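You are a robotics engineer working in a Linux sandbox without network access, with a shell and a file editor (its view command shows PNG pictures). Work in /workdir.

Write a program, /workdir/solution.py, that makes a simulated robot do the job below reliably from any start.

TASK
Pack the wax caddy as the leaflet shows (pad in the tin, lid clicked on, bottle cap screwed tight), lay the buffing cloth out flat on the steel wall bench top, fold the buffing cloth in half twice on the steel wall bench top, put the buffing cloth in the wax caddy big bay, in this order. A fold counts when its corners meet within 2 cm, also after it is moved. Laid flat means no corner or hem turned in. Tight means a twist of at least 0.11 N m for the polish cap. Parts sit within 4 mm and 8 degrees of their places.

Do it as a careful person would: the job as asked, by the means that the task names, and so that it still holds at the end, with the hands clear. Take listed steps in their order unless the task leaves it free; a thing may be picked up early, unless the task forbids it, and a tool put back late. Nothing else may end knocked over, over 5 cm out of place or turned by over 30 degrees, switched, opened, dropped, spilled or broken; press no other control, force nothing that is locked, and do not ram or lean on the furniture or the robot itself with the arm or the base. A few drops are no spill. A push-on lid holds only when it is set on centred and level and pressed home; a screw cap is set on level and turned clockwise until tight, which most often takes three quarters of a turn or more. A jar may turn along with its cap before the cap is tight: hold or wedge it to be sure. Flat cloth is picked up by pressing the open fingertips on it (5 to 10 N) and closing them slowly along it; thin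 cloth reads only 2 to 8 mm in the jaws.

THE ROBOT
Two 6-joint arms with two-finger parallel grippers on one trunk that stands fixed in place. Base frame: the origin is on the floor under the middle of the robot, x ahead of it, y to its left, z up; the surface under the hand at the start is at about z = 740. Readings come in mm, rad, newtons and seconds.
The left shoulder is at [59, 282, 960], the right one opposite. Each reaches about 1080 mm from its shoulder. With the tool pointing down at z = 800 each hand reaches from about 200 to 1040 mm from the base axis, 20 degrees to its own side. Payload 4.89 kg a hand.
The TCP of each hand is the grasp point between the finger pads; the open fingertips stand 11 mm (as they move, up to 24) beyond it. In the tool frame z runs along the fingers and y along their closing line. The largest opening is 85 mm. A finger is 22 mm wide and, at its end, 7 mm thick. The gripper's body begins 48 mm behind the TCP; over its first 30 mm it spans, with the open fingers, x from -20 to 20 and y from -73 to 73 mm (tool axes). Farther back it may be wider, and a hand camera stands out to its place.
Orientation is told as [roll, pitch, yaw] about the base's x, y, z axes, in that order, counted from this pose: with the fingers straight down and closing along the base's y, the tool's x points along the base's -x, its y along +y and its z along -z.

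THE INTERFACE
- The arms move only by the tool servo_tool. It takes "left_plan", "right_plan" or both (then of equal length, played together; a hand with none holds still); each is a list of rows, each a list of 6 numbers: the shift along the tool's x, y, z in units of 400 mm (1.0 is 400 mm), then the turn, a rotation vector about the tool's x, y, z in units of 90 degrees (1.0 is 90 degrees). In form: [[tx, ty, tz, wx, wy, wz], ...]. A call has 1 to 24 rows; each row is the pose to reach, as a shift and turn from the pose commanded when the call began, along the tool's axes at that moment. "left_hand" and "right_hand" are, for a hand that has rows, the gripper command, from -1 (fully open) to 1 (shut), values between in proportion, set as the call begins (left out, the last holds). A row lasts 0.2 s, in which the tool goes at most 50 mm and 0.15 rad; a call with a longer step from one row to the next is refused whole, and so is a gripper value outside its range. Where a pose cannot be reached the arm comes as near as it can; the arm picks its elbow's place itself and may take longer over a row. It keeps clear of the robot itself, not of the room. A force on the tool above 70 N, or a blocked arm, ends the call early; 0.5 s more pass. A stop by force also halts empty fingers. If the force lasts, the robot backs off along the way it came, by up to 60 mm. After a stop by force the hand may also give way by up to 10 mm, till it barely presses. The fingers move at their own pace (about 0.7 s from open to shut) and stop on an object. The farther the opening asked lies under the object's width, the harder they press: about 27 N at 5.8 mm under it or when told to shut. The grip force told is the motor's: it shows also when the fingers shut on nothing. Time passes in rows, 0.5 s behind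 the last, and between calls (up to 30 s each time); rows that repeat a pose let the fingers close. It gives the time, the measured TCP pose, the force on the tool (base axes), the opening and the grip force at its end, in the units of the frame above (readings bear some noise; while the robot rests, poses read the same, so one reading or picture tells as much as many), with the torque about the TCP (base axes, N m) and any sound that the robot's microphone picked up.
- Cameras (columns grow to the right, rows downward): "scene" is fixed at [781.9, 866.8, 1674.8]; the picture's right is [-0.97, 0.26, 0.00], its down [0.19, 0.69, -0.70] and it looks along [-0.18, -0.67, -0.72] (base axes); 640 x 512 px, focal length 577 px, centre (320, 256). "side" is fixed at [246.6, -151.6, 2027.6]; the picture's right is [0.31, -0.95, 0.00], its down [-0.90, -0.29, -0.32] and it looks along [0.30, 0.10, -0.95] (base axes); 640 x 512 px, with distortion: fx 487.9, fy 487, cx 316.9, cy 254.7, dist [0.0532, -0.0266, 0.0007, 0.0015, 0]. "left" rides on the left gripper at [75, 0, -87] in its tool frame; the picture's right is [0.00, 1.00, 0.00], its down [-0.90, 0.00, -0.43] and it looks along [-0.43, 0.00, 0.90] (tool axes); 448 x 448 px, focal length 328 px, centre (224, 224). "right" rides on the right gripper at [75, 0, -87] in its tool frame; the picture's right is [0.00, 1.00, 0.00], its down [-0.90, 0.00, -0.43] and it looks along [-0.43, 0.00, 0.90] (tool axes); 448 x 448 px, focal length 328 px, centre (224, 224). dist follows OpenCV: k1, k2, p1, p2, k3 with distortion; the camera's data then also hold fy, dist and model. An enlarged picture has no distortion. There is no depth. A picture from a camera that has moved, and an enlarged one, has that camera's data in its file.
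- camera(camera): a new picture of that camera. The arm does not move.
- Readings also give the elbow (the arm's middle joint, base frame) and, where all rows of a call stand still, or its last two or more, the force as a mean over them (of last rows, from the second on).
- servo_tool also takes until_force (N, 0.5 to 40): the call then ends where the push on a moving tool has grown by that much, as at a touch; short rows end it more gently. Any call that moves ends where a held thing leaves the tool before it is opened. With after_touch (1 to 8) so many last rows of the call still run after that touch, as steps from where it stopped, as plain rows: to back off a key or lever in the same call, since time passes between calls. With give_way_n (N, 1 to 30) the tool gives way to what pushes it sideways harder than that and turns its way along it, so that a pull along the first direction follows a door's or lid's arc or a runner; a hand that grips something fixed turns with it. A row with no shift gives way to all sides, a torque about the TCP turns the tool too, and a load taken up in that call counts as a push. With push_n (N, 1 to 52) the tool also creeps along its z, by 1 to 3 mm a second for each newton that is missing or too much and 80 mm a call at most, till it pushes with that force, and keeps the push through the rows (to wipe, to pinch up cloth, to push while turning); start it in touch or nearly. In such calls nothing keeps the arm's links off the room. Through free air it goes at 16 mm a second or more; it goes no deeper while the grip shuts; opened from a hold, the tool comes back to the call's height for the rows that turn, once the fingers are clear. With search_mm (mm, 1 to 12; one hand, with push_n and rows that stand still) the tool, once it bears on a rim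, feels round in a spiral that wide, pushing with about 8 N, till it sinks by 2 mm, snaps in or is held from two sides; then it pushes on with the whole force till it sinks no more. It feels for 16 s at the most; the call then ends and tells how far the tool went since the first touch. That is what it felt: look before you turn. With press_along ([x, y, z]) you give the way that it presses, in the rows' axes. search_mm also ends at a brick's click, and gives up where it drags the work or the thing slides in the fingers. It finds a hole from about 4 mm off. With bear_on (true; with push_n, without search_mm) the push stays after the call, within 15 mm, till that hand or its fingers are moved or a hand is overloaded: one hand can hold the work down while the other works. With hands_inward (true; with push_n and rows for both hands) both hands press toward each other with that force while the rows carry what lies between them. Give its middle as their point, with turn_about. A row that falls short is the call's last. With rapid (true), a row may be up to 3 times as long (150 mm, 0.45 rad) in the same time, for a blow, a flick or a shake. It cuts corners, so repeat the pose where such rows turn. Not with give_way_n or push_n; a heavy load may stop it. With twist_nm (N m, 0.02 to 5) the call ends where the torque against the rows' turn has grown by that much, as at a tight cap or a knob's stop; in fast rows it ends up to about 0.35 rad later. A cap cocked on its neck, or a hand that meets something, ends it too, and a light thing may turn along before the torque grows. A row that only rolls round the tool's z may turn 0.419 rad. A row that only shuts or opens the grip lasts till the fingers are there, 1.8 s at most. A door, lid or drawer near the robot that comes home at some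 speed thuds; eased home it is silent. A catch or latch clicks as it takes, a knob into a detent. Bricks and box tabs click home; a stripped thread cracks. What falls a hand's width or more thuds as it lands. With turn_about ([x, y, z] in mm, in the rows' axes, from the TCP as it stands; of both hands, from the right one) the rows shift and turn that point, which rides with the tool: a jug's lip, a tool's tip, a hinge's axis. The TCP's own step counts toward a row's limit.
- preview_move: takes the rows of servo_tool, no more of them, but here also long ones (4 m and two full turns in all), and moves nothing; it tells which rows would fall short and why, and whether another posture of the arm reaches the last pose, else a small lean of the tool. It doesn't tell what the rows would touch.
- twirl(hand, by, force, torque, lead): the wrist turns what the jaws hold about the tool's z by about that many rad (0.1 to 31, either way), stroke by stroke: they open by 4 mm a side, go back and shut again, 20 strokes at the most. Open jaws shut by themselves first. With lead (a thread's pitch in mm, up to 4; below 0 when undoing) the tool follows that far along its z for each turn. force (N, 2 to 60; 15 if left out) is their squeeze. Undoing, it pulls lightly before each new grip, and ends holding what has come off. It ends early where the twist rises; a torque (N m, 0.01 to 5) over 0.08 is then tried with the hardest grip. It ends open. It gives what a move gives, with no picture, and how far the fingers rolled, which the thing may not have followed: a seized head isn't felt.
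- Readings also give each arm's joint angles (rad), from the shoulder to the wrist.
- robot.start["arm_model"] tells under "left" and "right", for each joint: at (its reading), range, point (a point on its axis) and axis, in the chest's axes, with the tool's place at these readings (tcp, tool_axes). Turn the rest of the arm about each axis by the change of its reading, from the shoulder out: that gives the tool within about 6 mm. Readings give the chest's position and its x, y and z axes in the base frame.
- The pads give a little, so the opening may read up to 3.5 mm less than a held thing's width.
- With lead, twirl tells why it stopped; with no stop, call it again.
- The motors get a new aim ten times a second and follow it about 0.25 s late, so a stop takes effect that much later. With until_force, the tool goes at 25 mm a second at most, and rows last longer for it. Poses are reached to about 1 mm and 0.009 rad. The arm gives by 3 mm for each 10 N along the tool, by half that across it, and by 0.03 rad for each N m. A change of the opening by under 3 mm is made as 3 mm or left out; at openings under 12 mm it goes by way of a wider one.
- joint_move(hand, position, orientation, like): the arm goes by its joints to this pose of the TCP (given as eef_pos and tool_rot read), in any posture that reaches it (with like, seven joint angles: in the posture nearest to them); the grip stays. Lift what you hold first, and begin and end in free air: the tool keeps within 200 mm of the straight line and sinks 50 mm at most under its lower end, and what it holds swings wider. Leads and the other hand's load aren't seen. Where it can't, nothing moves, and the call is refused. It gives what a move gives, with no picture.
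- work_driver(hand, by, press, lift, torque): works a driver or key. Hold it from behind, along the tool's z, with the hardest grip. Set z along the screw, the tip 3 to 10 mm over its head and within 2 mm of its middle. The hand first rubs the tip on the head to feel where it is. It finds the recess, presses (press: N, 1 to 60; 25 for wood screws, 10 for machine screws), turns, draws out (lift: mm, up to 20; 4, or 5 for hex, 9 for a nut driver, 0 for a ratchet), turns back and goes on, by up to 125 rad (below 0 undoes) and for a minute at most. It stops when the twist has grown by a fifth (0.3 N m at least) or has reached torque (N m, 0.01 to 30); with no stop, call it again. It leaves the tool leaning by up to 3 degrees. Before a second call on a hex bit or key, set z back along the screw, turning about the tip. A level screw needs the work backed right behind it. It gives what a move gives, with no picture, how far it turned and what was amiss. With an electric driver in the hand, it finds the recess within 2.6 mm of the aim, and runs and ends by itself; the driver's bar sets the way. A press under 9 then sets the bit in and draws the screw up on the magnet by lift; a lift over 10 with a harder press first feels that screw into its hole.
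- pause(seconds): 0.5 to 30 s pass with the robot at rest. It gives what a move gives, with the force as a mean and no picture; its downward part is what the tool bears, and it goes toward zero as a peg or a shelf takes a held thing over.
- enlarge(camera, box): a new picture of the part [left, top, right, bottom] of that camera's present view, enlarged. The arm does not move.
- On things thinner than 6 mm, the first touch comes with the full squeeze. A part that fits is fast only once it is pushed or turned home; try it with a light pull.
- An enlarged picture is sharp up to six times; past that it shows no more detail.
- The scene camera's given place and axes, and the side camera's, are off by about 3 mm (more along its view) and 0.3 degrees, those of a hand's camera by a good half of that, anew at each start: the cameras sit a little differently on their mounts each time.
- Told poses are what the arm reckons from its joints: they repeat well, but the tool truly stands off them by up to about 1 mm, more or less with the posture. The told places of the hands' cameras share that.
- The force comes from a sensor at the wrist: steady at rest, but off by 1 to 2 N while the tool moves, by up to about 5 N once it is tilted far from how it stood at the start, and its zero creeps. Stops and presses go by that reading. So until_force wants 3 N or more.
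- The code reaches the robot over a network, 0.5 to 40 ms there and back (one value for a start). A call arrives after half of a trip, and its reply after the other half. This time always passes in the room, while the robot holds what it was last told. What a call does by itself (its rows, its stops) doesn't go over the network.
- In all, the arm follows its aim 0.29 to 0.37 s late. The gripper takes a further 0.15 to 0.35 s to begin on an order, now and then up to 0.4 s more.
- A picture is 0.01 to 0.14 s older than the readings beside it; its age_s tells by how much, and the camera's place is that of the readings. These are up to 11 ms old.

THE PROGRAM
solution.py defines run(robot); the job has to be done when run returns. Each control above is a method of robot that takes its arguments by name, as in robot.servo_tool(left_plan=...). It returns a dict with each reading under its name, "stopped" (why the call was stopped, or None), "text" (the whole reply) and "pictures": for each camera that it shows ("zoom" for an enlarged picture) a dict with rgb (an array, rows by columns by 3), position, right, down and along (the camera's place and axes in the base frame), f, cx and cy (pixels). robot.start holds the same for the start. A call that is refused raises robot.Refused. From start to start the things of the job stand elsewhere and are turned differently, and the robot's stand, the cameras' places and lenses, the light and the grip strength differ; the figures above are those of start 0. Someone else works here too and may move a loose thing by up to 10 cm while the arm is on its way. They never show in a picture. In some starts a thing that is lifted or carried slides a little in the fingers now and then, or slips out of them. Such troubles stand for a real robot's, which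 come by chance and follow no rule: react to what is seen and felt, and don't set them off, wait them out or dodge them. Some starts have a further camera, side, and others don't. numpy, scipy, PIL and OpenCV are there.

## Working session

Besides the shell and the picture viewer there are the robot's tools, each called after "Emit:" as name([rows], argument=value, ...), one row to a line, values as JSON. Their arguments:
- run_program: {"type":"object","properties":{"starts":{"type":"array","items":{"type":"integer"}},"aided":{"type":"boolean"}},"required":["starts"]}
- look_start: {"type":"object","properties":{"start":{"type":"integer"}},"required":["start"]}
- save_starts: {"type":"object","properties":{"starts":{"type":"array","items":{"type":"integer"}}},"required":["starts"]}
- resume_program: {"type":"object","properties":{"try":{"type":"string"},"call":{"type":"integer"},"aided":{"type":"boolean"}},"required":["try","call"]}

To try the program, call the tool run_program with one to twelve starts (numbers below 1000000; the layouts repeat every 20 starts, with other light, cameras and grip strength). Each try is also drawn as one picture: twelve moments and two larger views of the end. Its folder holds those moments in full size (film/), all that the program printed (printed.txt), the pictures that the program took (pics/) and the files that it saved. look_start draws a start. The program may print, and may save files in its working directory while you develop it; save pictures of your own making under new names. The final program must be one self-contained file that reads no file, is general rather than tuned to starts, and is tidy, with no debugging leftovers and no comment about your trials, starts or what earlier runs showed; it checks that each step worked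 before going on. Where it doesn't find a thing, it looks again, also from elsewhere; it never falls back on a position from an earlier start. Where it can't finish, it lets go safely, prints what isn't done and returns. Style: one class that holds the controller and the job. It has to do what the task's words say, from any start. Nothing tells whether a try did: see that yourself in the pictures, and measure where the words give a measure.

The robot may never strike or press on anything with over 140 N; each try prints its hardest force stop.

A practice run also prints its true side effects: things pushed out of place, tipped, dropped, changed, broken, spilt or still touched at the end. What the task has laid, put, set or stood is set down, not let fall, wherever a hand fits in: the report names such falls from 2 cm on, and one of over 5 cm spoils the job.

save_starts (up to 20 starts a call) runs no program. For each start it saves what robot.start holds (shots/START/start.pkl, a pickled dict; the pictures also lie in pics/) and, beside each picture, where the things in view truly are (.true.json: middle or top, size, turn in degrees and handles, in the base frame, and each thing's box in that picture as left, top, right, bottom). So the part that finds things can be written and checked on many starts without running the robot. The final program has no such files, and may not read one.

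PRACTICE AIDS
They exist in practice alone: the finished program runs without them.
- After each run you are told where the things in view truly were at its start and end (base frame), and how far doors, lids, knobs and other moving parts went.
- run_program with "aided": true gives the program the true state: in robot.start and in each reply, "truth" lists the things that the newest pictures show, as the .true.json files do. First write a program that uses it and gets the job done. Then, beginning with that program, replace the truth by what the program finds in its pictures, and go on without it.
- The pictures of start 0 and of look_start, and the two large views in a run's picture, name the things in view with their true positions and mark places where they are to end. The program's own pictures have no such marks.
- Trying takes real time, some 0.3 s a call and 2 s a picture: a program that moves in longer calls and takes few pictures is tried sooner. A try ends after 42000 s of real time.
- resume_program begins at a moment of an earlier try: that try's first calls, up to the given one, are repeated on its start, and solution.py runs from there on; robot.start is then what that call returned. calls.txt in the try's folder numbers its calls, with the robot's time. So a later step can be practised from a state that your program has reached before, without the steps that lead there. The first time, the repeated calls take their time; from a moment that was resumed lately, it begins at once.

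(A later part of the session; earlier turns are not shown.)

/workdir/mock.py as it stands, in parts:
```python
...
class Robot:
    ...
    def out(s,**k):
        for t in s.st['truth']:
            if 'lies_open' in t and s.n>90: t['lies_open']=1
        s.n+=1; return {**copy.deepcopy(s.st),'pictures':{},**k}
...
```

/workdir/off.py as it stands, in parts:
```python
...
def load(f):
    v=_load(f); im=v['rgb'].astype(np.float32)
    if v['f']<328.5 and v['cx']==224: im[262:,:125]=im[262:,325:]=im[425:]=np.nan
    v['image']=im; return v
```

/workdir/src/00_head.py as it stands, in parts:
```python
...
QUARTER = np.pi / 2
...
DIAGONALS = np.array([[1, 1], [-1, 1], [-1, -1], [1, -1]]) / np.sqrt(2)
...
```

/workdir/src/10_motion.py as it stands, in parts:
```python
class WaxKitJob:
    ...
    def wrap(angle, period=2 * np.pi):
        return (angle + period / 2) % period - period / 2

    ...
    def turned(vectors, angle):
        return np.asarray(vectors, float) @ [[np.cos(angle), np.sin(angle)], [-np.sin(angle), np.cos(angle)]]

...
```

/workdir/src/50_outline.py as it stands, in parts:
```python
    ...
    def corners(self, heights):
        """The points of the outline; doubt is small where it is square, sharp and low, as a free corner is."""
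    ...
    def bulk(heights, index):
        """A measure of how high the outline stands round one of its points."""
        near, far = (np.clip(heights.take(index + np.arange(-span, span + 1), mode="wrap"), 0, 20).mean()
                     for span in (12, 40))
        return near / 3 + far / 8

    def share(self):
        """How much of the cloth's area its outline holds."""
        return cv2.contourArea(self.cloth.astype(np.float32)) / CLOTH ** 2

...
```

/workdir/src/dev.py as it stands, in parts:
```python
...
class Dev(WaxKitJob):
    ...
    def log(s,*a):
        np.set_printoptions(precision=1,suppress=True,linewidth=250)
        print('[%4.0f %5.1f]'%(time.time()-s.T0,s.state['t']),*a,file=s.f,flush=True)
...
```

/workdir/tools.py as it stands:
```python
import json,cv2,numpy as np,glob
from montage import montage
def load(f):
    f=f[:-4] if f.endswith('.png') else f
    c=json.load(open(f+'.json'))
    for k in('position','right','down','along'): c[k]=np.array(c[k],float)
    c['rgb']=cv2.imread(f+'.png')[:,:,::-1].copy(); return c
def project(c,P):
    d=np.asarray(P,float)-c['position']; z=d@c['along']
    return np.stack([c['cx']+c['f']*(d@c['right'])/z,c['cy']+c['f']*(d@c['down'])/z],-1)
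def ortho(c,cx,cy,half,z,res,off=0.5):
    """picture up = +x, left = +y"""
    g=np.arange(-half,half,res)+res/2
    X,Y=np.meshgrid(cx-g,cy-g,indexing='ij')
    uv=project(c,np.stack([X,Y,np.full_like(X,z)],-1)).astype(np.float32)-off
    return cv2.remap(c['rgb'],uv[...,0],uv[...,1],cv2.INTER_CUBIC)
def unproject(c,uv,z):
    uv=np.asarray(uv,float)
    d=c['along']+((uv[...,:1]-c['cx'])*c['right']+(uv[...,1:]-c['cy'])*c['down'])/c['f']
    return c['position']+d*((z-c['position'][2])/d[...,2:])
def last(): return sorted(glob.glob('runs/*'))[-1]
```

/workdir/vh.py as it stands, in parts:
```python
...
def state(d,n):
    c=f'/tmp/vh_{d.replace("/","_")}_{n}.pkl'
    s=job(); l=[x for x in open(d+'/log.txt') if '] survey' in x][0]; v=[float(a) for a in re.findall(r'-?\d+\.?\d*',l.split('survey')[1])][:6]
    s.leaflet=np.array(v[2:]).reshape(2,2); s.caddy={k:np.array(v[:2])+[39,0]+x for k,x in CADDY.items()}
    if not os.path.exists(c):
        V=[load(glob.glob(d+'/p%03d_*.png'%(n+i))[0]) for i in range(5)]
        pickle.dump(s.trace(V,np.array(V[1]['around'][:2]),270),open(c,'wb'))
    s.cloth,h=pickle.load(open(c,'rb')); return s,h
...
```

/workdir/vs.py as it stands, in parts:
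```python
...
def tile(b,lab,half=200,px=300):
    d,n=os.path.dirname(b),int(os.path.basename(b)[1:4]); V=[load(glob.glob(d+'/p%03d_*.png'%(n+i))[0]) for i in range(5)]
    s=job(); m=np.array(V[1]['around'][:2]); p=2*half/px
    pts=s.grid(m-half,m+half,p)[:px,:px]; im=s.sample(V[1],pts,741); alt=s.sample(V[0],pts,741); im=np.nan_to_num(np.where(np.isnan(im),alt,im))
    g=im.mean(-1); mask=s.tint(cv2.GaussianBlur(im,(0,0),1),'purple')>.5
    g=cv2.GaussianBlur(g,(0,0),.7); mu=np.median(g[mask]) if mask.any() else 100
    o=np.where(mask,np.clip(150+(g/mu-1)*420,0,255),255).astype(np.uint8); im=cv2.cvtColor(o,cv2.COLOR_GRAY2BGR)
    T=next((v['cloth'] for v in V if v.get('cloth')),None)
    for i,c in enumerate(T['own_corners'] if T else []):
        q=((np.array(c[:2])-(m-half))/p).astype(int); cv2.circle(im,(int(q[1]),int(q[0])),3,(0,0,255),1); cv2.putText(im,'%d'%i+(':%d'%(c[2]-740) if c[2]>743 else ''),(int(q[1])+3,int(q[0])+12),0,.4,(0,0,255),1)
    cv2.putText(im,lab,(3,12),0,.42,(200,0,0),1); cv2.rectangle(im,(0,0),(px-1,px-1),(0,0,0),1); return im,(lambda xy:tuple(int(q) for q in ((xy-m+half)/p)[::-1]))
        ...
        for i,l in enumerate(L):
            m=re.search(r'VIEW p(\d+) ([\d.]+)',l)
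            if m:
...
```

Emit:
run_program(starts=[4])

```text
start 4: the program ran to its end; ended at 59 s after 57 calls; force stops 0; side effects: none; picture: runs/045_start4/film.png
truly, at the start (base frame, mm): paste wax tin middle [478.0, 35.0, 759.0], turned 59.0 degrees; polish bottle middle [514.0, 334.0, 784.0], turned -104.0 degrees; detail brush middle [409.0, 270.0, 778.0], turned 115.0 degrees; applicator pad middle [410.0, 118.0, 748.0], turned 113.0 degrees; wax tin lid middle [658.0, 84.0, 752.0], turned -117.0 degrees; polish cap middle [560.0, 126.0, 748.0], turned -124.0 degrees; buffing cloth middle [687.0, 382.0, 754.0], its own corners [[722.0, 429.0, 741.0], [790.0, 377.0, 753.0], [604.0, 307.0, 741.0], [634.0, 451.0, 741.0]], 33% lying open; steel wall bench top top [580.0, 5.0, 740.0], turned -90.0 degrees; wax caddy big bay top [591.0, -330.0, 744.0], turned -90.0 degrees; wax caddy middle [630.0, -330.0, 755.0], turned -90.0 degrees; leaflet middle [857.0, 51.0, 873.0], turned -92.0 degrees
truly, at the end (base frame, mm): paste wax tin middle [478.0, 35.0, 759.0], turned 59.0 degrees; polish bottle middle [514.0, 334.0, 784.0], turned -104.0 degrees; detail brush middle [409.0, 270.0, 778.0], turned 115.0 degrees; applicator pad middle [410.0, 118.0, 748.0], turned 113.0 degrees; wax tin lid middle [658.0, 84.0, 752.0], turned -117.0 degrees; polish cap middle [560.0, 126.0, 748.0], turned -124.0 degrees; buffing cloth middle [687.0, 382.0, 754.0], its own corners [[722.0, 429.0, 741.0], [790.0, 377.0, 753.0], [604.0, 307.0, 741.0], [634.0, 451.0, 741.0]], 33% lying open; steel wall bench top top [580.0, 5.0, 740.0], turned -90.0 degrees; wax caddy big bay top [591.0, -330.0, 744.0], turned -90.0 degrees
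```

```bash
cd /workdir; cut -c1-230 runs/045_start4/log.txt
```

```text
[  11   3.1] 10 0 260 1066 [[0.0, -0.0, 1.0], [0.0, 0.0, 0.0]] [[0.0, 0.0, 0.0], [-0.0, -0.0, -0.0]]  []
[  15   4.1] 10 0 200 1066 [[0.0, 0.0, 0.0], [1.0, -1.0, 0.0]] [[0.0, 0.0, 0.0], [-0.0, -0.0, -0.0]]  []
[  18   4.9] 10 0 170 1066 [[-1.0, 0.0, -0.0], [-0.0, -0.0, 0.0]] [[-0.0, 0.0, 0.0], [0.0, 0.0, 0.01]]  []
[  22   5.9] 10 0 140 1066 [[0.0, -1.0, 1.0], [-0.0, 0.0, -1.0]] [[0.0, 0.0, -0.01], [-0.0, -0.0, -0.0]]  []
[  26   6.7] 10 0 110 1066 [[0.0, 0.0, -0.0], [0.0, 0.0, 0.0]] [[0.0, -0.0, 0.0], [-0.0, 0.0, -0.0]]  []
[  31   8.1] 10 0 110 930 [[-1.0, 0.0, 1.0], [-0.0, 1.0, 0.0]] [[-0.0, 0.0, 0.0], [0.0, -0.0, -0.0]]  []
[  34   8.9] 10 0 140 930 [[1.0, -1.0, -0.0], [1.0, 0.0, -0.0]] [[-0.0, 0.0, 0.0], [0.0, 0.0, 0.01]]  []
[  38   9.8] 10 0 170 930 [[-0.0, 0.0, -0.0], [-1.0, -0.0, 0.0]] [[-0.0, 0.0, 0.0], [0.0, 0.0, -0.0]]  []
[  44  10.7] 10 0 200 930 [[0.0, -1.0, 0.0], [0.0, -0.0, -0.0]] [[0.0, 0.0, -0.01], [0.0, -0.0, -0.0]]  []
[  48  11.7] 10 0 260 930 [[-0.0, 0.0, 0.0], [0.0, 0.0, -0.0]] [[0.0, -0.0, 0.0], [0.0, -0.0, 0.01]]  []
[  54  13.3] 10 0 300 1066 [[0.0, 0.0, -0.0], [-1.0, -0.0, 1.0]] [[0.0, 0.0, 0.0], [0.0, -0.0, -0.0]]  []
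[  59  14.5] 100 0 260 1066 [[0.0, -0.0, -0.0], [-0.0, 0.0, -0.0]] [[-0.0, -0.0, 0.0], [-0.0, 0.0, 0.01]]  []
[  64  15.6] 100 0 200 1066 [[-0.0, 1.0, -0.0], [-0.0, 0.0, -0.0]] [[0.0, -0.0, 0.0], [0.0, 0.0, -0.0]]  []
[  68  16.4] 100 0 170 1066 [[0.0, 0.0, 1.0], [0.0, 0.0, -0.0]] [[0.0, -0.0, -0.01], [0.0, 0.0, -0.0]]  []
[  71  17.2] 100 0 140 1066 [[0.0, 0.0, 0.0], [0.0, -0.0, 0.0]] [[-0.0, 0.0, 0.0], [0.0, 0.0, 0.0]]  []
[  74  18.1] 100 0 110 1066 [[-0.0, -0.0, 0.0], [-0.0, -0.0, 0.0]] [[0.0, 0.0, 0.0], [0.0, -0.0, -0.01]]  []
[  79  19.5] 100 0 110 930 [[-1.0, -0.0, -0.0], [0.0, 1.0, 0.0]] [[-0.0, 0.0, 0.0], [0.0, 0.0, 0.0]]  []
[  83  20.5] 100 0 140 930 [[1.0, 0.0, 0.0], [0.0, -0.0, -0.0]] [[-0.0, 0.0, -0.01], [-0.0, 0.0, -0.0]]  []
[  86  21.3] 100 0 170 930 [[0.0, -0.0, -1.0], [-0.0, -0.0, 0.0]] [[0.01, 0.0, 0.0], [0.0, 0.0, -0.0]]  []
[  89  22.1] 100 0 200 930 [[-1.0, 0.0, 1.0], [0.0, 1.0, 0.0]] [[-0.0, -0.0, 0.0], [0.0, -0.0, 0.01]]  []
[  92  23.2] 100 0 260 930 [[0.0, -1.0, 0.0], [-0.0, -0.0, -0.0]] [[0.0, -0.0, 0.0], [-0.0, 0.01, -0.0]]  []
[  99  24.6] 100 0 300 1066 [[0.0, 0.0, -0.0], [-0.0, 0.0, 0.0]] [[-0.0, 0.0, 0.0], [-0.0, -0.01, 0.0]]  []
[ 105  25.8] 10 0.4 260 1066 [[-1.0, 1.0, 0.0], [-1.0, 0.0, 0.0]] [[0.0, 0.4, -0.01], [0.01, 0.4, 0.0]]  []
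[ 109  26.9] 10 0.4 200 1066 [[1.0, -1.0, 0.0], [1.0, -1.0, -0.0]] [[-0.01, 0.4, 0.0], [-0.01, 0.4, -0.0]]  []
[ 113  27.7] 10 0.4 170 1066 [[-0.0, 0.0, -0.0], [0.0, -0.0, 1.0]] [[0.0, 0.4, 0.0], [0.0, 0.4, -0.0]]  []
[ 115  28.5] 10 0.4 140 1066 [[0.0, -0.0, -0.0], [0.0, 0.0, -0.0]] [[0.0, 0.4, 0.0], [0.01, 0.4, 0.01]]  []
[ 119  29.4] 10 0.4 110 1066 [[-0.0, 1.0, 1.0], [-1.0, -0.0, 1.0]] [[-0.0, 0.41, -0.01], [-0.01, 0.4, -0.0]]  []
[ 125  30.8] 10 0.4 110 930 [[-0.0, -0.0, -0.0], [-0.0, -0.0, -0.0]] [[0.0, 0.4, 0.0], [-0.0, 0.4, -0.0]]  []
[ 128  31.7] 10 0.4 140 930 [[1.0, 1.0, 0.0], [1.0, 1.0, -0.0]] [[0.0, 0.39, 0.0], [0.0, 0.4, 0.0]]  []
[ 131  32.6] 10 0.4 170 930 [[-1.0, -1.0, 0.0], [-0.0, -1.0, 0.0]] [[-0.0, 0.4, -0.01], [-0.0, 0.4, -0.0]]  []
[ 135  33.4] 10 0.4 200 930 [[0.0, -1.0, 0.0], [-0.0, 1.0, -1.0]] [[-0.0, 0.41, 0.0], [-0.0, 0.4, -0.0]]  []
[ 139  34.4] 10 0.4 260 930 [[0.0, 0.0, 0.0], [0.0, 0.0, 0.0]] [[0.0, 0.4, -0.0], [0.0, 0.4, 0.01]]  []
[ 144  35.9] 10 0.4 300 1066 [[-0.0, 1.0, -0.0], [-0.0, 0.0, -0.0]] [[0.0, 0.4, -0.0], [-0.0, 0.4, -0.0]]  []
[ 149  37.1] 100 0.4 260 1066 [[-1.0, -1.0, -1.0], [-0.0, -0.0, 0.0]] [[-0.01, 0.4, 0.0], [-0.0, 0.4, 0.0]]  []
[ 152  38.1] 100 0.4 200 1066 [[-0.0, 1.0, -0.0], [0.0, 1.0, 0.0]] [[0.01, 0.4, -0.0], [0.0, 0.4, -0.01]]  []
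[ 156  39.0] 100 0.4 170 1066 [[1.0, -0.0, 1.0], [0.0, -1.0, -0.0]] [[-0.0, 0.4, 0.0], [0.0, 0.4, 0.0]]  []
[ 159  39.8] 100 0.4 140 1066 [[0.0, 0.0, -0.0], [-0.0, -0.0, 0.0]] [[0.0, 0.4, -0.0], [0.0, 0.4, 0.0]]  []
[ 163  40.6] 100 0.4 110 1066 [[-1.0, 0.0, -0.0], [-0.0, 0.0, 0.0]] [[-0.0, 0.41, -0.0], [0.0, 0.4, 0.0]]  []
[ 169  42.2] 100 0.4 110 930 [[1.0, 0.0, 1.0], [0.0, -0.0, -1.0]] [[0.0, 0.4, 0.0], [-0.0, 0.4, -0.01]]  []
[ 173  43.2] 100 0.4 140 930 [[1.0, -0.0, -0.0], [0.0, -0.0, 1.0]] [[0.0, 0.4, -0.0], [-0.0, 0.4, 0.01]]  []
[ 176  44.0] 100 0.4 170 930 [[-1.0, 0.0, -0.0], [-0.0, 0.0, -0.0]] [[0.0, 0.4, -0.0], [0.0, 0.39, -0.0]]  []
[ 179  44.9] 100 0.4 200 930 [[-0.0, 0.0, 1.0], [-1.0, 0.0, 0.0]] [[0.0, 0.4, 0.01], [-0.0, 0.4, -0.0]]  []
[ 183  45.9] 100 0.4 260 930 [[0.0, -0.0, -1.0], [1.0, -0.0, -0.0]] [[-0.01, 0.4, 0.0], [-0.0, 0.4, 0.0]]  []
[ 189  47.3] 100 0.4 300 1066 [[-1.0, -1.0, 0.0], [-1.0, -0.0, 0.0]] [[0.0, 0.4, -0.01], [0.0, 0.4, -0.0]]  []
[ 195  49.1] 10 -0.4 260 1066 [[0.0, 0.0, 1.0], [1.0, 0.0, -0.0]] [[0.0, -0.4, 0.0], [0.0, -0.4, 0.0]]  []
[ 200  50.2] 10 -0.4 200 1066 [[-1.0, 0.0, -0.0], [-1.0, -1.0, -0.0]] [[0.0, -0.4, 0.0], [-0.0, -0.4, 0.0]]  []
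[ 204  51.0] 10 -0.4 170 1066 [[1.0, 1.0, 0.0], [0.0, 0.0, 0.0]] [[0.0, -0.4, -0.0], [-0.0, -0.4, 0.0]]  []
[ 208  51.8] 10 -0.4 140 1066 [[-0.0, -1.0, 0.0], [0.0, 0.0, 0.0]] [[-0.0, -0.39, 0.0], [0.01, -0.4, -0.0]]  []
[ 211  52.8] 10 -0.4 110 1066 [[0.0, 1.0, -0.0], [1.0, -0.0, 0.0]] [[0.0, -0.4, -0.01], [-0.01, -0.4, 0.0]]  []
[ 218  54.2] 10 -0.4 110 930 [[0.0, -0.0, 0.0], [-1.0, 1.0, -0.0]] [[-0.0, -0.4, 0.01], [0.0, -0.4, -0.0]]  []
[ 222  55.0] 10 -0.4 140 930 [[1.0, 0.0, -0.0], [0.0, 0.0, 0.0]] [[0.0, -0.39, -0.0], [0.0, -0.4, 0.0]]  []
[ 225  55.9] 10 -0.4 170 930 [[0.0, 0.0, -0.0], [0.0, -0.0, 0.0]] [[-0.0, -0.4, -0.0], [0.0, -0.4, 0.0]]  []
[ 228  56.7] 10 -0.4 200 930 [[-0.0, -1.0, -0.0], [0.0, -0.0, -0.0]] [[-0.0, -0.4, -0.0], [0.0, -0.39, -0.0]]  []
[ 232  57.9] 10 -0.4 260 930 [[0.0, 1.0, 0.0], [-1.0, 1.0, 0.0]] [[0.0, -0.4, 0.0], [0.0, -0.4, 0.0]]  []
[ 237  59.4] 10 -0.4 300 1066 [[-1.0, -0.0, 0.0], [-0.0, -0.0, -0.0]] [[0.0, -0.4, -0.01], [0.0, -0.4, 0.0]]  []
```

View /workdir/runs/045_start4/near.png

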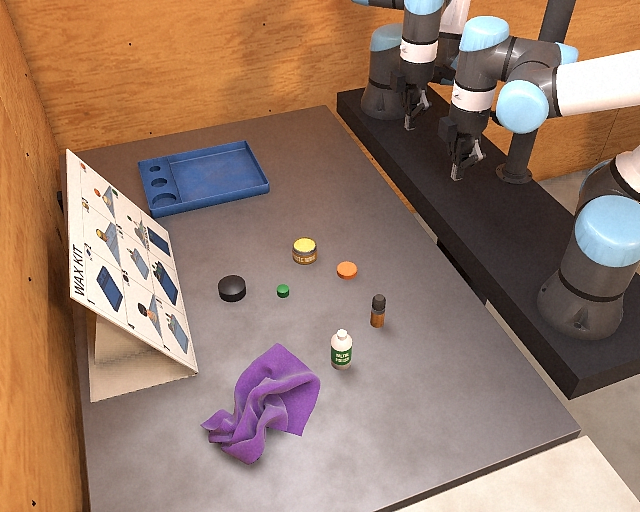

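```bash
cd /workdir; ls runs/045_start4/pics | head; python3 - <<'EOF'
import json,glob,numpy as np,cv2
f=sorted(glob.glob('runs/045_start4/pics/*scene*.json'))[-1]; d=json.load(open(f)); print(d.keys())
P=np.array(d['position']); R=np.array([d['right'],d['down'],d['along']])
def ray(u,v): return np.array([(u-d['cx'])/d['f'],(v-d['cy'])/d['f'],1])@R
def at(u,v,z): r=ray(u,v); return (P+r*(z-P[2])/r[2]).round()
for z in (740,760,780,800):
    print(z,'leftbase',at(595,295,z),'corner top',at(581,372,z),'far corner',at(337,92,z),'bench corner',at(581,432,740),'post',at(513,174,z))
c=at(581,372,797)
for z in (700,720,740,760): print(z,at(573,398,z))
im=cv2.imread('runs/045_start4/near.png'); cv2.imwrite('m1.png',cv2.resize(im[200:470,400:640],None,fx=4,fy=4,interpolation=cv2.INTER_CUBIC))
EOF
```

```text
000_left.json
000_left.png
000_right.json
000_right.png
000_scene.json
000_scene.png
000_side.json
000_side.png
011_scene.json
011_scene.png
dict_keys(['position', 'right', 'down', 'along', 'f', 'cx', 'cy', 'age_s'])
740 leftbase [-54. 364. 740.] corner top [104. 514. 740.] far corner [ 119. -665.  740.] bench corner [185. 615. 740.] post [-149.  -71.  740.]
760 leftbase [-35. 377. 760.] corner top [119. 523. 760.] far corner [ 134. -629.  760.] bench corner [185. 615. 740.] post [-128.  -49.  760.]
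780 leftbase [-17. 390. 780.] corner top [134. 532. 780.] far corner [ 149. -593.  780.] bench corner [185. 615. 740.] post [-107.  -26.  780.]
800 leftbase [  2. 402. 800.] corner top [149. 542. 800.] far corner [ 164. -557.  800.] bench corner [185. 615. 740.] post [-86.  -4. 800.]
700 [126. 538. 700.]
720 [140. 546. 720.]
740 [154. 554. 740.]
760 [168. 563. 760.]
```

View /workdir/m1.png

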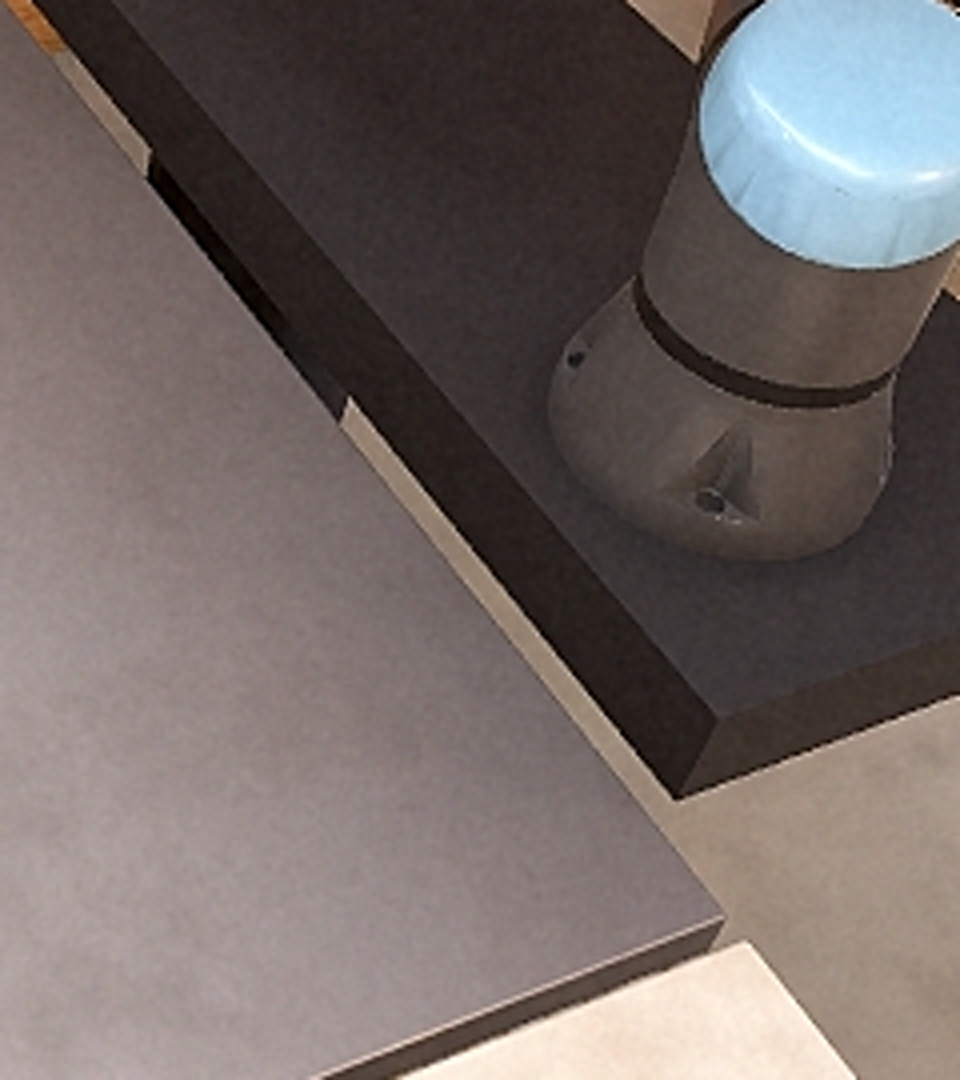

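```bash
cd /workdir
cat > chain.py <<'EOF'
import numpy as np,sys
def sim(way,L=280,c=1.0,drag=0.0,tau=.1,N=15,mu=.3,T=2.0):
    """way: rows (x,z above table) one per .2 s; returns tilt of last links at touchdown"""
    dt=.001; l=L/N; way=np.array(way,float); p=np.c_[np.full(N+1,way[0,0]),way[0,1]-l*np.arange(N+1)]; v=p*0; a=way[0].copy(); b=a.copy(); out=None; hist=[]
    for i in range(int(T/dt)):
        t=i*dt; aim=np.array([np.interp(t/.2,range(len(way)),way[:,k]) for k in (0,1)]); a+=(aim-a)*dt/tau; b+=(a-b)*dt/tau
        d=np.gradient(p,axis=0); d/=np.linalg.norm(d,axis=1,keepdims=True); n=np.c_[d[:,1],-d[:,0]]; vn=(v*n).sum(1,keepdims=True)
        v+=dt*(np.array([0,-9810.])-c*v-drag*np.abs(vn)*vn*n); q=p+v*dt; q[0]=b
        for _ in range(3):
            e=q[1:]-q[:-1]; r=np.linalg.norm(e,axis=1); u=e/r[:,None]; A=np.diag(np.r_[1,np.full(N-1,2.)]); o=-(u[1:]*u[:-1]).sum(1); A+=np.diag(o,1)+np.diag(o,-1)
            lam=np.linalg.solve(A,r-l)[:,None]*u; q[1:]-=lam; q[1:-1]+=lam[1:]
        v=(q-p)/dt; p=q
        if i%50==0: hist.append(p.copy())
        if p[-1,1]<0 or p[:,1].min()<0:
            e=p[-3]-p[-1]; return t,np.degrees(np.arctan2(e[0],e[1])),p[-1,0],v[-1],b.copy(),min(h[-1,0] for h in hist)
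    return None
if __name__=='__main__':
  W={'slow':[(0,326),(10,295)]+[(10+32*i,295-12*i) for i in range(1,4)]+[(106+26*i,259-23*i) for i in range(1,9)],
  'A':[(0,326),(140,290),(260,205),(340,80),(390,30)],
  'A2':[(0,300),(140,260),(260,175),(340,60),(390,30)],
  'B':[(0,326),(130,260),(240,165),(330,60),(390,30)],
  'C':[(0,326),(148,326),(270,245),(350,125),(390,30)],
  'D':[(0,290),(148,275),(270,195),(350,75),(390,30)],
  'E':[(150,326),(20,326),(0,326),(140,285),(260,200),(340,80),(390,30)],
  'F':[(150,326),(5,326),(145,285),(260,200),(340,80),(390,30)],
  'G':[(290,326),(145,326),(0,326),(140,285),(260,200),(340,80),(390,30)],
  'H':[(290,326),(145,326),(0,326),(120,245),(230,150),(330,60),(390,30)],
  'I':[(290,326),(145,326),(0,326),(100,220),(200,115),(310,40),(390,30)]}
  for k,w in W.items():
    print(k,*['| t%.2f ang %3.0f x %4.0f vx %4.0f back %4.0f'%(r[0],r[1],r[2],r[3][0],r[5]) for r in (sim(w,c=c,drag=d) for c,d in((.3,0),(.5,.004),(4,0),(10,0)))])
EOF
time python3 chain.py
```

```text
slow | t0.66 ang   5 x   38 vx  263 back    0 | t0.67 ang   5 x   36 vx  232 back    0 | t0.68 ang   7 x   27 vx  179 back    0 | t0.71 ang   9 x   17 vx  111 back    0
A | t0.46 ang  44 x   71 vx  888 back    0 | t0.47 ang  37 x   61 vx  658 back    0 | t0.49 ang  39 x   57 vx  583 back    0 | t0.55 ang  38 x   47 vx  335 back    0
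A2 | t0.38 ang  44 x   17 vx  429 back    0 | t0.37 ang  35 x   12 vx  305 back    0 | t0.38 ang  32 x    9 vx  241 back    0 | t0.42 ang  27 x    9 vx  182 back    0
B | t0.38 ang  42 x   15 vx  398 back    0 | t0.38 ang  34 x   11 vx  287 back    0 | t0.38 ang  29 x    7 vx  197 back    0 | t0.40 ang  20 x    4 vx   96 back    0
C | t0.52 ang  27 x  136 vx 1192 back    0 | t0.54 ang  27 x  119 vx  753 back    0 | t0.56 ang  32 x  112 vx  705 back    0 | t0.65 ang  41 x   92 vx  370 back    0
D | t0.43 ang  50 x   52 vx  761 back    0 | t0.43 ang  42 x   42 vx  596 back    0 | t0.45 ang  41 x   41 vx  529 back    0 | t0.51 ang  37 x   40 vx  342 back    0
E | t0.91 ang  46 x   54 vx 1379 back  -93 | t0.91 ang  43 x   48 vx  852 back  -52 | t0.92 ang  42 x   47 vx  692 back  -28 | t0.92 ang  34 x   45 vx  237 back   32
F | t0.76 ang  62 x   60 vx 1036 back  -26 | t0.74 ang  58 x   56 vx  700 back    1 | t0.73 ang  51 x   53 vx  504 back   24 | t0.61 ang  -1 x   88 vx -262 back   90
G | t0.98 ang  66 x   61 vx 1436 back -103 | t0.96 ang  56 x   50 vx  815 back  -33 | t0.96 ang  47 x   47 vx  662 back  -17 | t0.80 ang -13 x  110 vx -417 back  130
H | t0.94 ang  62 x   -5 vx 1154 back -110 | t0.89 ang  70 x  -12 vx  508 back  -34 | t0.71 ang  -6 x   40 vx -876 back   45 | t0.73 ang -36 x  155 vx -349 back  165
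I | t0.90 ang  66 x  -57 vx  909 back -116 | t0.66 ang -17 x   56 vx -793 back   66 | t0.66 ang -23 x   84 vx -802 back   94 | t0.71 ang -38 x  170 vx -286 back  173
real	0m4.446s
user	0m4.500s
sys	0m0.020s
```

```bash
cd /workdir; cat off.py; cat > t_flat2.py <<'EOF'
from vh import *
rows=[]
for d in sorted(glob.glob('runs/0[124][469]_start*')):
    if not os.path.exists(d+'/log.txt'): continue
    L=re.findall(r'VIEW p(\d+) ([\d.]+)',open(d+'/log.txt').read()); L=[x for x in L if float(x[1])>.94]
    if len(L)>6: L=L[:4]+L[-2:]
    for n,sh in L:
        n=int(n); V=[json.load(open(glob.glob(d+'/p%03d_*.json'%(n+i))[0])) for i in range(5)]; T=next((v['cloth'] for v in V if v.get('cloth')),None)
        if T is None: continue
        s,h=state(d,n); C=s.corners(h); O=np.array(T['own_corners']); b=s.cloth.astype(np.float32)
        a=s.wrap(np.radians(cv2.minAreaRect(b)[2]),QUARTER); sq=s.turned(s.cloth,-a); out=[]; tips=[]
        for w in DIAGONALS:
            p=sq@w; i=p.argmax(); tips.append(s.cloth[i]); wd=[np.ptp((sq@s.turned(w,QUARTER))[p>p.max()-k]) for k in (6,10)]
            o=O[np.linalg.norm(O[:,:2]-s.cloth[i],axis=1).argmin()]; ins=(s.cloth[i]-o[:2])@s.turned(w,a)
            c=min(C,key=lambda c:np.linalg.norm(c.xy-s.cloth[i]))
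            rows.append((ins,o[2]-740,*wd,c.doubt,s.bulk(h,i),np.clip(h.take(i+np.arange(-6,7),mode='wrap'),0,20).mean())); out.append('%3.0f z%2.0f w%2.0f/%2.0f d%.1f h%2.0f'%(ins,o[2]-740,*wd,c.doubt,rows[-1][-1]))
        tips=np.array(tips,np.float32); dent=max(cv2.pointPolygonTest(tips,tuple(xy),True) for xy in s.cloth[::4])
        print(d[5:].replace('_start','/'),n,'%.3f'%s.share(),T['lies_open'],'%2.0f'%(T['top_z']-740),'side %3.0f dent %2.0f'%(np.linalg.norm(tips-np.roll(tips,1,0),axis=1).min(),dent),' | '.join(out))
pickle.dump(rows,open('/tmp/rows.pkl','wb'))
EOF
time python3 t_flat2.py
```

```text
"""offline harness"""
import glob,json,sys,numpy as np,cv2,types,time
from tools import load,montage
ns={}; exec(''.join(open(f).read() for f in sorted(glob.glob('/workdir/src/[0-8]*.py'))),ns); globals().update({k:v for k,v in ns.items() if k[0]!='_'})
TRUE={'tin':'paste wax tin','pad':'applicator pad','lid':'wax tin lid','bottle':'polish bottle','cap':'polish cap','brush':'detail brush'}
def job():
    s=WaxKitJob(types.SimpleNamespace(start={})); s.log=s.say=lambda *a,**k:None; return s
np.set_printoptions(precision=2,suppress=True,linewidth=200)

_load=load
def load(f):
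    v=_load(f); im=v['rgb'].astype(np.float32)
    if v['f']<328.5 and v['cx']==224: im[262:,:125]=im[262:,325:]=im[425:]=np.nan
    v['image']=im; return v
019/41 251 0.949 0.96 15 side 283 dent  7  -0 z 1 w13/23 d1.4 h 2 |   3 z 1 w17/28 d2.6 h 3 |  -1 z 1 w15/23 d1.4 h 2 |  -5 z 1 w14/24 d0.8 h 0
019/41 256 0.980 0.98  9 side 286 dent  7  -1 z 1 w15/23 d1.4 h 2 |   5 z 1 w18/28 d3.3 h 5 |  -0 z 1 w15/22 d1.7 h 3 |  -5 z 1 w15/23 d0.8 h 0
019/41 261 0.963 0.97 11 side 284 dent  7  -1 z 1 w15/23 d0.8 h 1 |   4 z 1 w17/27 d2.0 h 2 |  -1 z 1 w15/23 d1.0 h 2 |  -5 z 1 w17/24 d0.6 h 0
019/41 266 0.983 1.0  8 side 285 dent  6  -1 z 1 w15/23 d1.0 h 2 |   4 z 1 w17/28 d2.9 h 4 |   0 z 1 w15/23 d1.4 h 3 |  -6 z 1 w15/23 d0.6 h 0
019/42 59 0.992 0.99 11 side 288 dent  2  -2 z 3 w14/21 d1.9 h 3 |   1 z 2 w16/23 d1.5 h 2 |   2 z 2 w15/25 d2.1 h 3 |  -1 z 1 w16/23 d1.0 h 1
019/43 55 0.974 0.99  8 side 286 dent  8  -1 z 1 w14/24 d0.5 h 0 |  -2 z 2 w15/23 d0.8 h 1 |  -0 z 1 w18/25 d0.8 h 1 |   1 z 1 w20/29 d1.5 h 1
019/43 60 0.990 1.0  8 side 287 dent  6  -0 z 1 w15/23 d1.0 h 1 |  -2 z 2 w15/22 d1.0 h 1 |  -1 z 1 w17/24 d0.7 h 1 |   1 z 1 w18/27 d1.1 h 0
019/44 307 0.968 0.97 13 side 256 dent  3  -1 z 1 w15/22 d0.6 h 0 |  -1 z 1 w14/22 d0.7 h 0 |   1 z 2 w13/21 d1.2 h 1 |  30 z 1 w42/57 d5.1 h 6
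019/44 312 0.978 0.98 13 side 260 dent  2  -1 z 1 w17/24 d0.9 h 1 |  -1 z 1 w15/23 d0.9 h 0 |   0 z 2 w13/19 d1.5 h 2 |  32 z 1 w41/56 d5.6 h 8
019/44 317 0.976 0.98 12 side 257 dent  2  -1 z 1 w15/23 d0.5 h 0 |  -1 z 1 w15/23 d0.6 h 0 |  -0 z 2 w14/21 d1.0 h 1 |  31 z 1 w49/63 d6.1 h 8
019/44 322 0.981 0.97 11 side 264 dent  2  -0 z 1 w17/24 d1.0 h 1 |  -1 z 1 w13/22 d1.0 h 1 |  -1 z 2 w14/21 d0.9 h 1 |  32 z 1 w50/62 d5.8 h 8
019/44 327 0.954 0.95 23 side 257 dent  6  -1 z 1 w15/24 d1.0 h 1 |  -1 z 1 w14/22 d0.9 h 1 |   3 z12 w14/18 d7.3 h10 |  33 z 1 w40/57 d6.5 h10
019/44 332 0.974 0.97 11 side 261 dent  1  -1 z 1 w16/25 d0.5 h 1 |  -1 z 1 w14/22 d1.0 h 1 |  -1 z 3 w14/22 d1.3 h 3 |  32 z 1 w46/59 d6.1 h 9
019/45 69 0.957 0.95 20 side 240 dent  0  -2 z 1 w16/24 d0.3 h 0 |  45 z 1 w42/62 d5.8 h 7 |   4 z 1 w14/21 d1.3 h 2 |   3 z 6 w17/25 d1.6 h 4
019/45 74 0.982 0.96 12 side 262 dent  2  -2 z 1 w13/21 d0.6 h 0 |  40 z 1 w93/101 d7.0 h11 |   3 z 1 w13/21 d1.3 h 3 |   3 z 6 w14/21 d2.3 h 4
019/45 79 0.989 0.98 11 side 258 dent  2  -3 z 1 w15/22 d0.2 h 0 |  43 z 1 w90/99 d6.0 h 8 |   4 z 1 w15/22 d0.8 h 1 |   3 z 6 w15/23 d2.3 h 5
019/45 84 0.988 0.96 10 side 268 dent  2  -2 z 1 w14/21 d0.6 h 1 |  41 z 1 w95/103 d6.2 h10 |   4 z 1 w14/23 d1.1 h 1 |   3 z 3 w14/23 d1.7 h 2
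019/45 189 0.993 0.98 10 side 251 dent  3  -2 z 1 w13/21 d0.7 h 0 |  38 z 1 w65/93 d3.4 h 1 |   4 z 1 w16/23 d1.1 h 1 |   2 z 3 w14/21 d1.0 h 2
019/45 194 0.986 0.98 11 side 249 dent  4  -2 z 1 w13/22 d0.8 h 0 |  38 z 1 w68/95 d4.4 h 4 |   4 z 1 w14/22 d1.7 h 3 |   2 z 3 w14/20 d1.4 h 2
019/46 59 0.992 1.0 11 side 291 dent  1   4 z11 w15/23 d4.1 h10 |  -4 z 1 w13/21 d0.7 h 1 |   1 z 3 w18/26 d2.1 h 5 |   2 z 2 w17/23 d2.9 h 5
019/46 64 0.995 1.0 12 side 291 dent  1   2 z12 w17/26 d4.3 h10 |  -3 z 1 w14/23 d0.6 h 1 |   2 z 3 w17/25 d2.1 h 5 |   2 z 2 w17/23 d2.7 h 5
019/46 69 0.990 1.0 12 side 290 dent  4   1 z12 w18/27 d3.9 h 9 |  -3 z 1 w13/22 d0.9 h 1 |   2 z 3 w14/22 d1.9 h 4 |   2 z 4 w16/23 d3.3 h 6
019/46 74 0.998 1.0  9 side 291 dent  3   2 z 9 w16/22 d3.2 h 7 |  -3 z 1 w14/22 d0.7 h 0 |   1 z 3 w14/22 d1.6 h 4 |   1 z 1 w17/23 d2.2 h 4
019/47 105 0.969 1.0  9 side 286 dent  2  -2 z 1 w16/23 d1.0 h 1 |  -5 z 1 w14/23 d0.1 h 0 |  -3 z 2 w15/22 d0.9 h 0 |   0 z 2 w14/23 d1.9 h 3
019/47 110 0.978 1.0  7 side 288 dent  2  -3 z 1 w17/24 d1.1 h 1 |  -6 z 1 w14/22 d0.4 h 0 |  -3 z 2 w15/23 d0.5 h 0 |   1 z 2 w15/22 d1.6 h 2
019/48 73 0.973 0.96 16 side 283 dent  5  -1 z 3 w15/23 d1.2 h 2 |  -3 z 1 w15/21 d0.5 h 0 |   0 z 1 w18/25 d1.4 h 2 |   1 z 1 w16/23 d1.3 h 2
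019/48 78 0.987 0.98 11 side 285 dent  6  -1 z 4 w14/22 d1.7 h 3 |  -2 z 1 w14/22 d0.6 h 0 |   1 z 1 w18/27 d1.5 h 2 |   1 z 1 w15/24 d1.1 h 1
019/49 59 0.957 0.96 15 side 267 dent  3  -0 z 1 w14/21 d0.7 h 1 |  -2 z 1 w16/23 d1.0 h 0 |  -1 z 1 w16/23 d1.0 h 1 |  32 z 1 w80/88 d3.6 h 5
019/49 64 0.967 0.98 13 side 251 dent  2   1 z 1 w15/22 d0.8 h 1 |  -2 z 2 w15/22 d1.0 h 1 |  -2 z 1 w15/22 d0.8 h 1 |  33 z 1 w78/87 d3.2 h 1
019/49 69 0.979 0.99  7 side 252 dent  3  -0 z 1 w14/22 d0.7 h 1 |  -2 z 2 w14/22 d1.0 h 1 |  -3 z 1 w14/22 d1.1 h 1 |  33 z 1 w80/88 d3.4 h 2
019/49 74 0.975 0.98  8 side 252 dent  3   1 z 1 w14/23 d0.7 h 1 |  -2 z 2 w13/21 d0.6 h 0 |  -3 z 1 w14/22 d0.7 h 0 |  33 z 1 w74/86 d3.7 h 2
019/49 189 0.980 1.0  6 side 252 dent  5  32 z 1 w79/86 d3.6 h 2 |  -2 z 1 w15/23 d0.7 h 0 |  -2 z 2 w13/22 d1.0 h 1 |   0 z 1 w16/26 d1.7 h 1
019/49 194 0.983 1.0  6 side 268 dent  3  32 z 1 w78/86 d3.4 h 3 |  -2 z 1 w14/22 d0.8 h 0 |  -2 z 2 w14/21 d0.6 h 1 |   0 z 1 w15/24 d1.4 h 1
019/51 83 0.950 0.98 19 side 262 dent  1  -3 z 1 w14/22 d0.6 h 0 |  -3 z 1 w15/21 d0.8 h 1 |  -3 z 1 w17/26 d0.7 h 1 |  13 z 1 w23/39 d4.2 h 7
019/51 88 0.952 0.97 19 side 266 dent  3  -3 z 1 w14/24 d1.0 h 1 |  -3 z 1 w14/23 d1.0 h 1 |  -3 z 1 w14/22 d0.8 h 0 |  12 z 1 w21/33 d4.1 h 7
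019/51 93 0.965 0.99 14 side 279 dent  2  -3 z 2 w16/22 d0.9 h 1 |  -3 z 1 w16/23 d0.9 h 0 |  -2 z 1 w14/22 d1.0 h 1 |  10 z 1 w17/25 d5.0 h10
019/51 98 0.972 0.99  6 side 287 dent  3  -3 z 1 w15/23 d0.9 h 1 |  -3 z 1 w15/24 d1.4 h 1 |  -2 z 1 w14/22 d0.9 h 1 |  -3 z 1 w18/28 d1.5 h 1
019/51 103 0.977 1.0  6 side 289 dent  2  -3 z 2 w16/23 d1.1 h 1 |  -3 z 1 w14/24 d0.9 h 0 |  -3 z 1 w14/21 d0.9 h 1 |  -3 z 1 w17/28 d1.3 h 0
026/53 55 0.956 0.95 16 side 258 dent  3  -1 z 1 w15/23 d1.3 h 2 |   3 z 1 w29/38 d4.5 h 9 |   0 z 1 w16/26 d0.7 h 0 |  -1 z 1 w17/25 d1.3 h 2
026/53 60 0.984 0.98 10 side 280 dent  2   1 z 1 w14/23 d1.4 h 0 |  -0 z 1 w19/29 d3.0 h 2 |   0 z 1 w15/25 d0.9 h 1 |  -2 z 1 w15/23 d0.8 h 1
026/53 65 0.998 0.99  7 side 290 dent  1  -1 z 1 w14/24 d1.5 h 1 |   1 z 1 w18/26 d2.3 h 3 |   0 z 1 w14/23 d0.9 h 1 |  -2 z 1 w15/23 d0.5 h 0
026/54 108 0.967 0.98  9 side 266 dent  2  -4 z 1 w13/21 d1.7 h 3 |  13 z 1 w56/63 d3.9 h 5 |   0 z 1 w15/23 d1.3 h 2 |   3 z 1 w18/27 d3.6 h 6
026/54 113 0.979 1.0 11 side 266 dent  1  -3 z 2 w14/22 d1.4 h 3 |   8 z 1 w55/61 d5.2 h 7 |  -1 z 1 w15/23 d1.3 h 2 |   4 z 2 w17/26 d3.2 h 6
026/54 118 0.963 0.98 10 side 264 dent  5  -3 z 2 w13/21 d1.7 h 2 |  10 z 1 w56/62 d5.3 h 7 |   0 z 2 w13/22 d1.7 h 3 |   3 z 1 w15/25 d3.0 h 6
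026/54 128 0.949 0.96 27 side 261 dent  5  -3 z 1 w23/32 d2.2 h 1 |  -2 z27 w19/27 d7.6 h18 |  -0 z 1 w16/23 d2.7 h 5 |  24 z15 w43/51 d6.2 h13
026/55 52 0.979 0.99 10 side 288 dent  5  -2 z 1 w15/22 d0.5 h 0 |  -2 z 1 w16/26 d0.5 h 0 |   1 z 1 w13/21 d0.9 h 1 |   0 z 1 w16/24 d1.7 h 3
026/56 71 0.968 0.97  8 side 284 dent  2  -3 z 3 w14/21 d0.7 h 1 |  -1 z 3 w13/22 d1.7 h 3 |   2 z 1 w18/28 d2.0 h 2 |  -1 z 1 w17/26 d1.5 h 1
026/56 76 0.981 0.98  7 side 283 dent  3  -2 z 3 w13/20 d1.0 h 2 |  -1 z 3 w14/21 d1.5 h 2 |   2 z 1 w18/27 d1.4 h 1 |  -1 z 1 w17/26 d1.3 h 1
026/57 61 0.989 1.0  9 side 289 dent  2  -4 z 1 w16/27 d1.0 h 0 |  -1 z 1 w15/22 d0.8 h 1 |   1 z 1 w18/27 d2.9 h 3 |  -2 z 1 w16/23 d1.7 h 2
026/58 106 0.950 0.92 17 side 262 dent  4  -2 z 1 w20/30 d2.4 h 1 |   2 z11 w16/25 d2.1 h 5 |   5 z 1 w24/36 d4.2 h 6 |  16 z 1 w51/60 d5.0 h 7
026/60 70 0.989 0.99 10 side 286 dent  2  -1 z 6 w14/20 d2.1 h 4 |   1 z 1 w15/25 d1.1 h 1 |   1 z 1 w14/22 d0.6 h 1 |  -2 z 1 w17/24 d1.4 h 1
026/63 59 0.973 0.97 14 side 252 dent  3   0 z 1 w16/24 d1.5 h 2 |  33 z 1 w77/85 d2.9 h 0 |  -2 z 1 w13/22 d0.9 h 1 |  -0 z 3 w14/22 d1.2 h 2
026/63 64 0.987 0.99  8 side 254 dent  2   0 z 1 w16/24 d1.4 h 2 |  34 z 1 w65/87 d2.4 h 0 |  -2 z 1 w15/23 d0.8 h 1 |  -1 z 2 w15/22 d0.9 h 1
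044/66 33 0.950 0.97 14 side 280 dent  5  -3 z 1 w17/23 d1.1 h 1 |  -5 z 1 w13/21 d0.3 h 0 |   1 z 3 w18/26 d1.6 h 4 |  -1 z 1 w18/27 d1.6 h 2
044/66 38 0.946 0.95 13 side 281 dent  4  -3 z 3 w17/23 d1.0 h 1 |  -1 z 1 w15/24 d1.0 h 1 |   0 z 1 w14/24 d1.6 h 2 |  -1 z 1 w18/26 d1.3 h 1
044/66 43 0.970 0.99  9 side 288 dent  3  -3 z 3 w15/23 d1.2 h 2 |  -2 z 1 w14/22 d0.4 h 0 |  -0 z 2 w14/23 d1.5 h 2 |  -2 z 1 w19/28 d1.7 h 2
044/66 58 0.973 0.98  8 side 281 dent  4  -1 z 4 w17/25 d1.4 h 2 |  -2 z 1 w18/28 d2.5 h 2 |  -0 z 2 w13/21 d2.1 h 2 |  -1 z 1 w17/25 d1.4 h 2
044/69 33 0.950 0.96 21 side 247 dent  3   1 z 1 w15/23 d1.2 h 1 |  -3 z 1 w14/23 d0.9 h 0 |  29 z 2 w19/28 d4.3 h 8 |   2 z 3 w15/23 d1.7 h 4
044/69 43 0.982 0.99 10 side 289 dent  8   3 z 4 w14/22 d1.7 h 3 |  -3 z 1 w15/23 d1.1 h 1 |  -3 z 1 w14/22 d0.7 h 1 |   1 z 1 w16/23 d1.0 h 3
044/69 48 0.996 1.0  8 side 291 dent  4   2 z 5 w15/22 d2.6 h 5 |  -3 z 1 w16/24 d0.6 h 0 |  -2 z 1 w14/21 d1.2 h 1 |   2 z 1 w16/24 d2.0 h 3
044/69 66 0.968 0.97 17 side 261 dent  2   1 z 1 w15/23 d1.2 h 1 |  -3 z 1 w13/20 d1.0 h 1 |  27 z 1 w20/31 d4.2 h 5 |   2 z 2 w18/28 d2.8 h 4
044/75 28 0.958 0.96 13 side 278 dent  4   3 z13 w13/19 d4.7 h 9 |  -3 z 1 w16/23 d0.5 h 0 |  -3 z 1 w13/20 d0.5 h 0 |  12 z 1 w33/41 d3.6 h 3
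044/75 33 0.954 0.96 12 side 275 dent  8   3 z 8 w15/22 d2.4 h 6 |  -1 z 1 w16/24 d0.5 h 0 |  -3 z 1 w18/28 d0.8 h 0 |  13 z 1 w28/40 d3.3 h 3
044/75 38 0.972 0.98  9 side 279 dent  7   3 z 5 w15/22 d1.9 h 5 |  -2 z 1 w16/23 d0.5 h 0 |  -3 z 1 w17/26 d1.0 h 0 |  12 z 1 w32/41 d3.1 h 3
044/75 63 0.966 0.97 15 side 286 dent  2   1 z 5 w13/22 d3.0 h 6 |   5 z15 w21/30 d3.3 h 8 |  -1 z 3 w13/21 d1.2 h 2 |  -1 z 4 w13/20 d1.1 h 2
real	0m9.192s
user	0m7.907s
sys	0m1.996s
```

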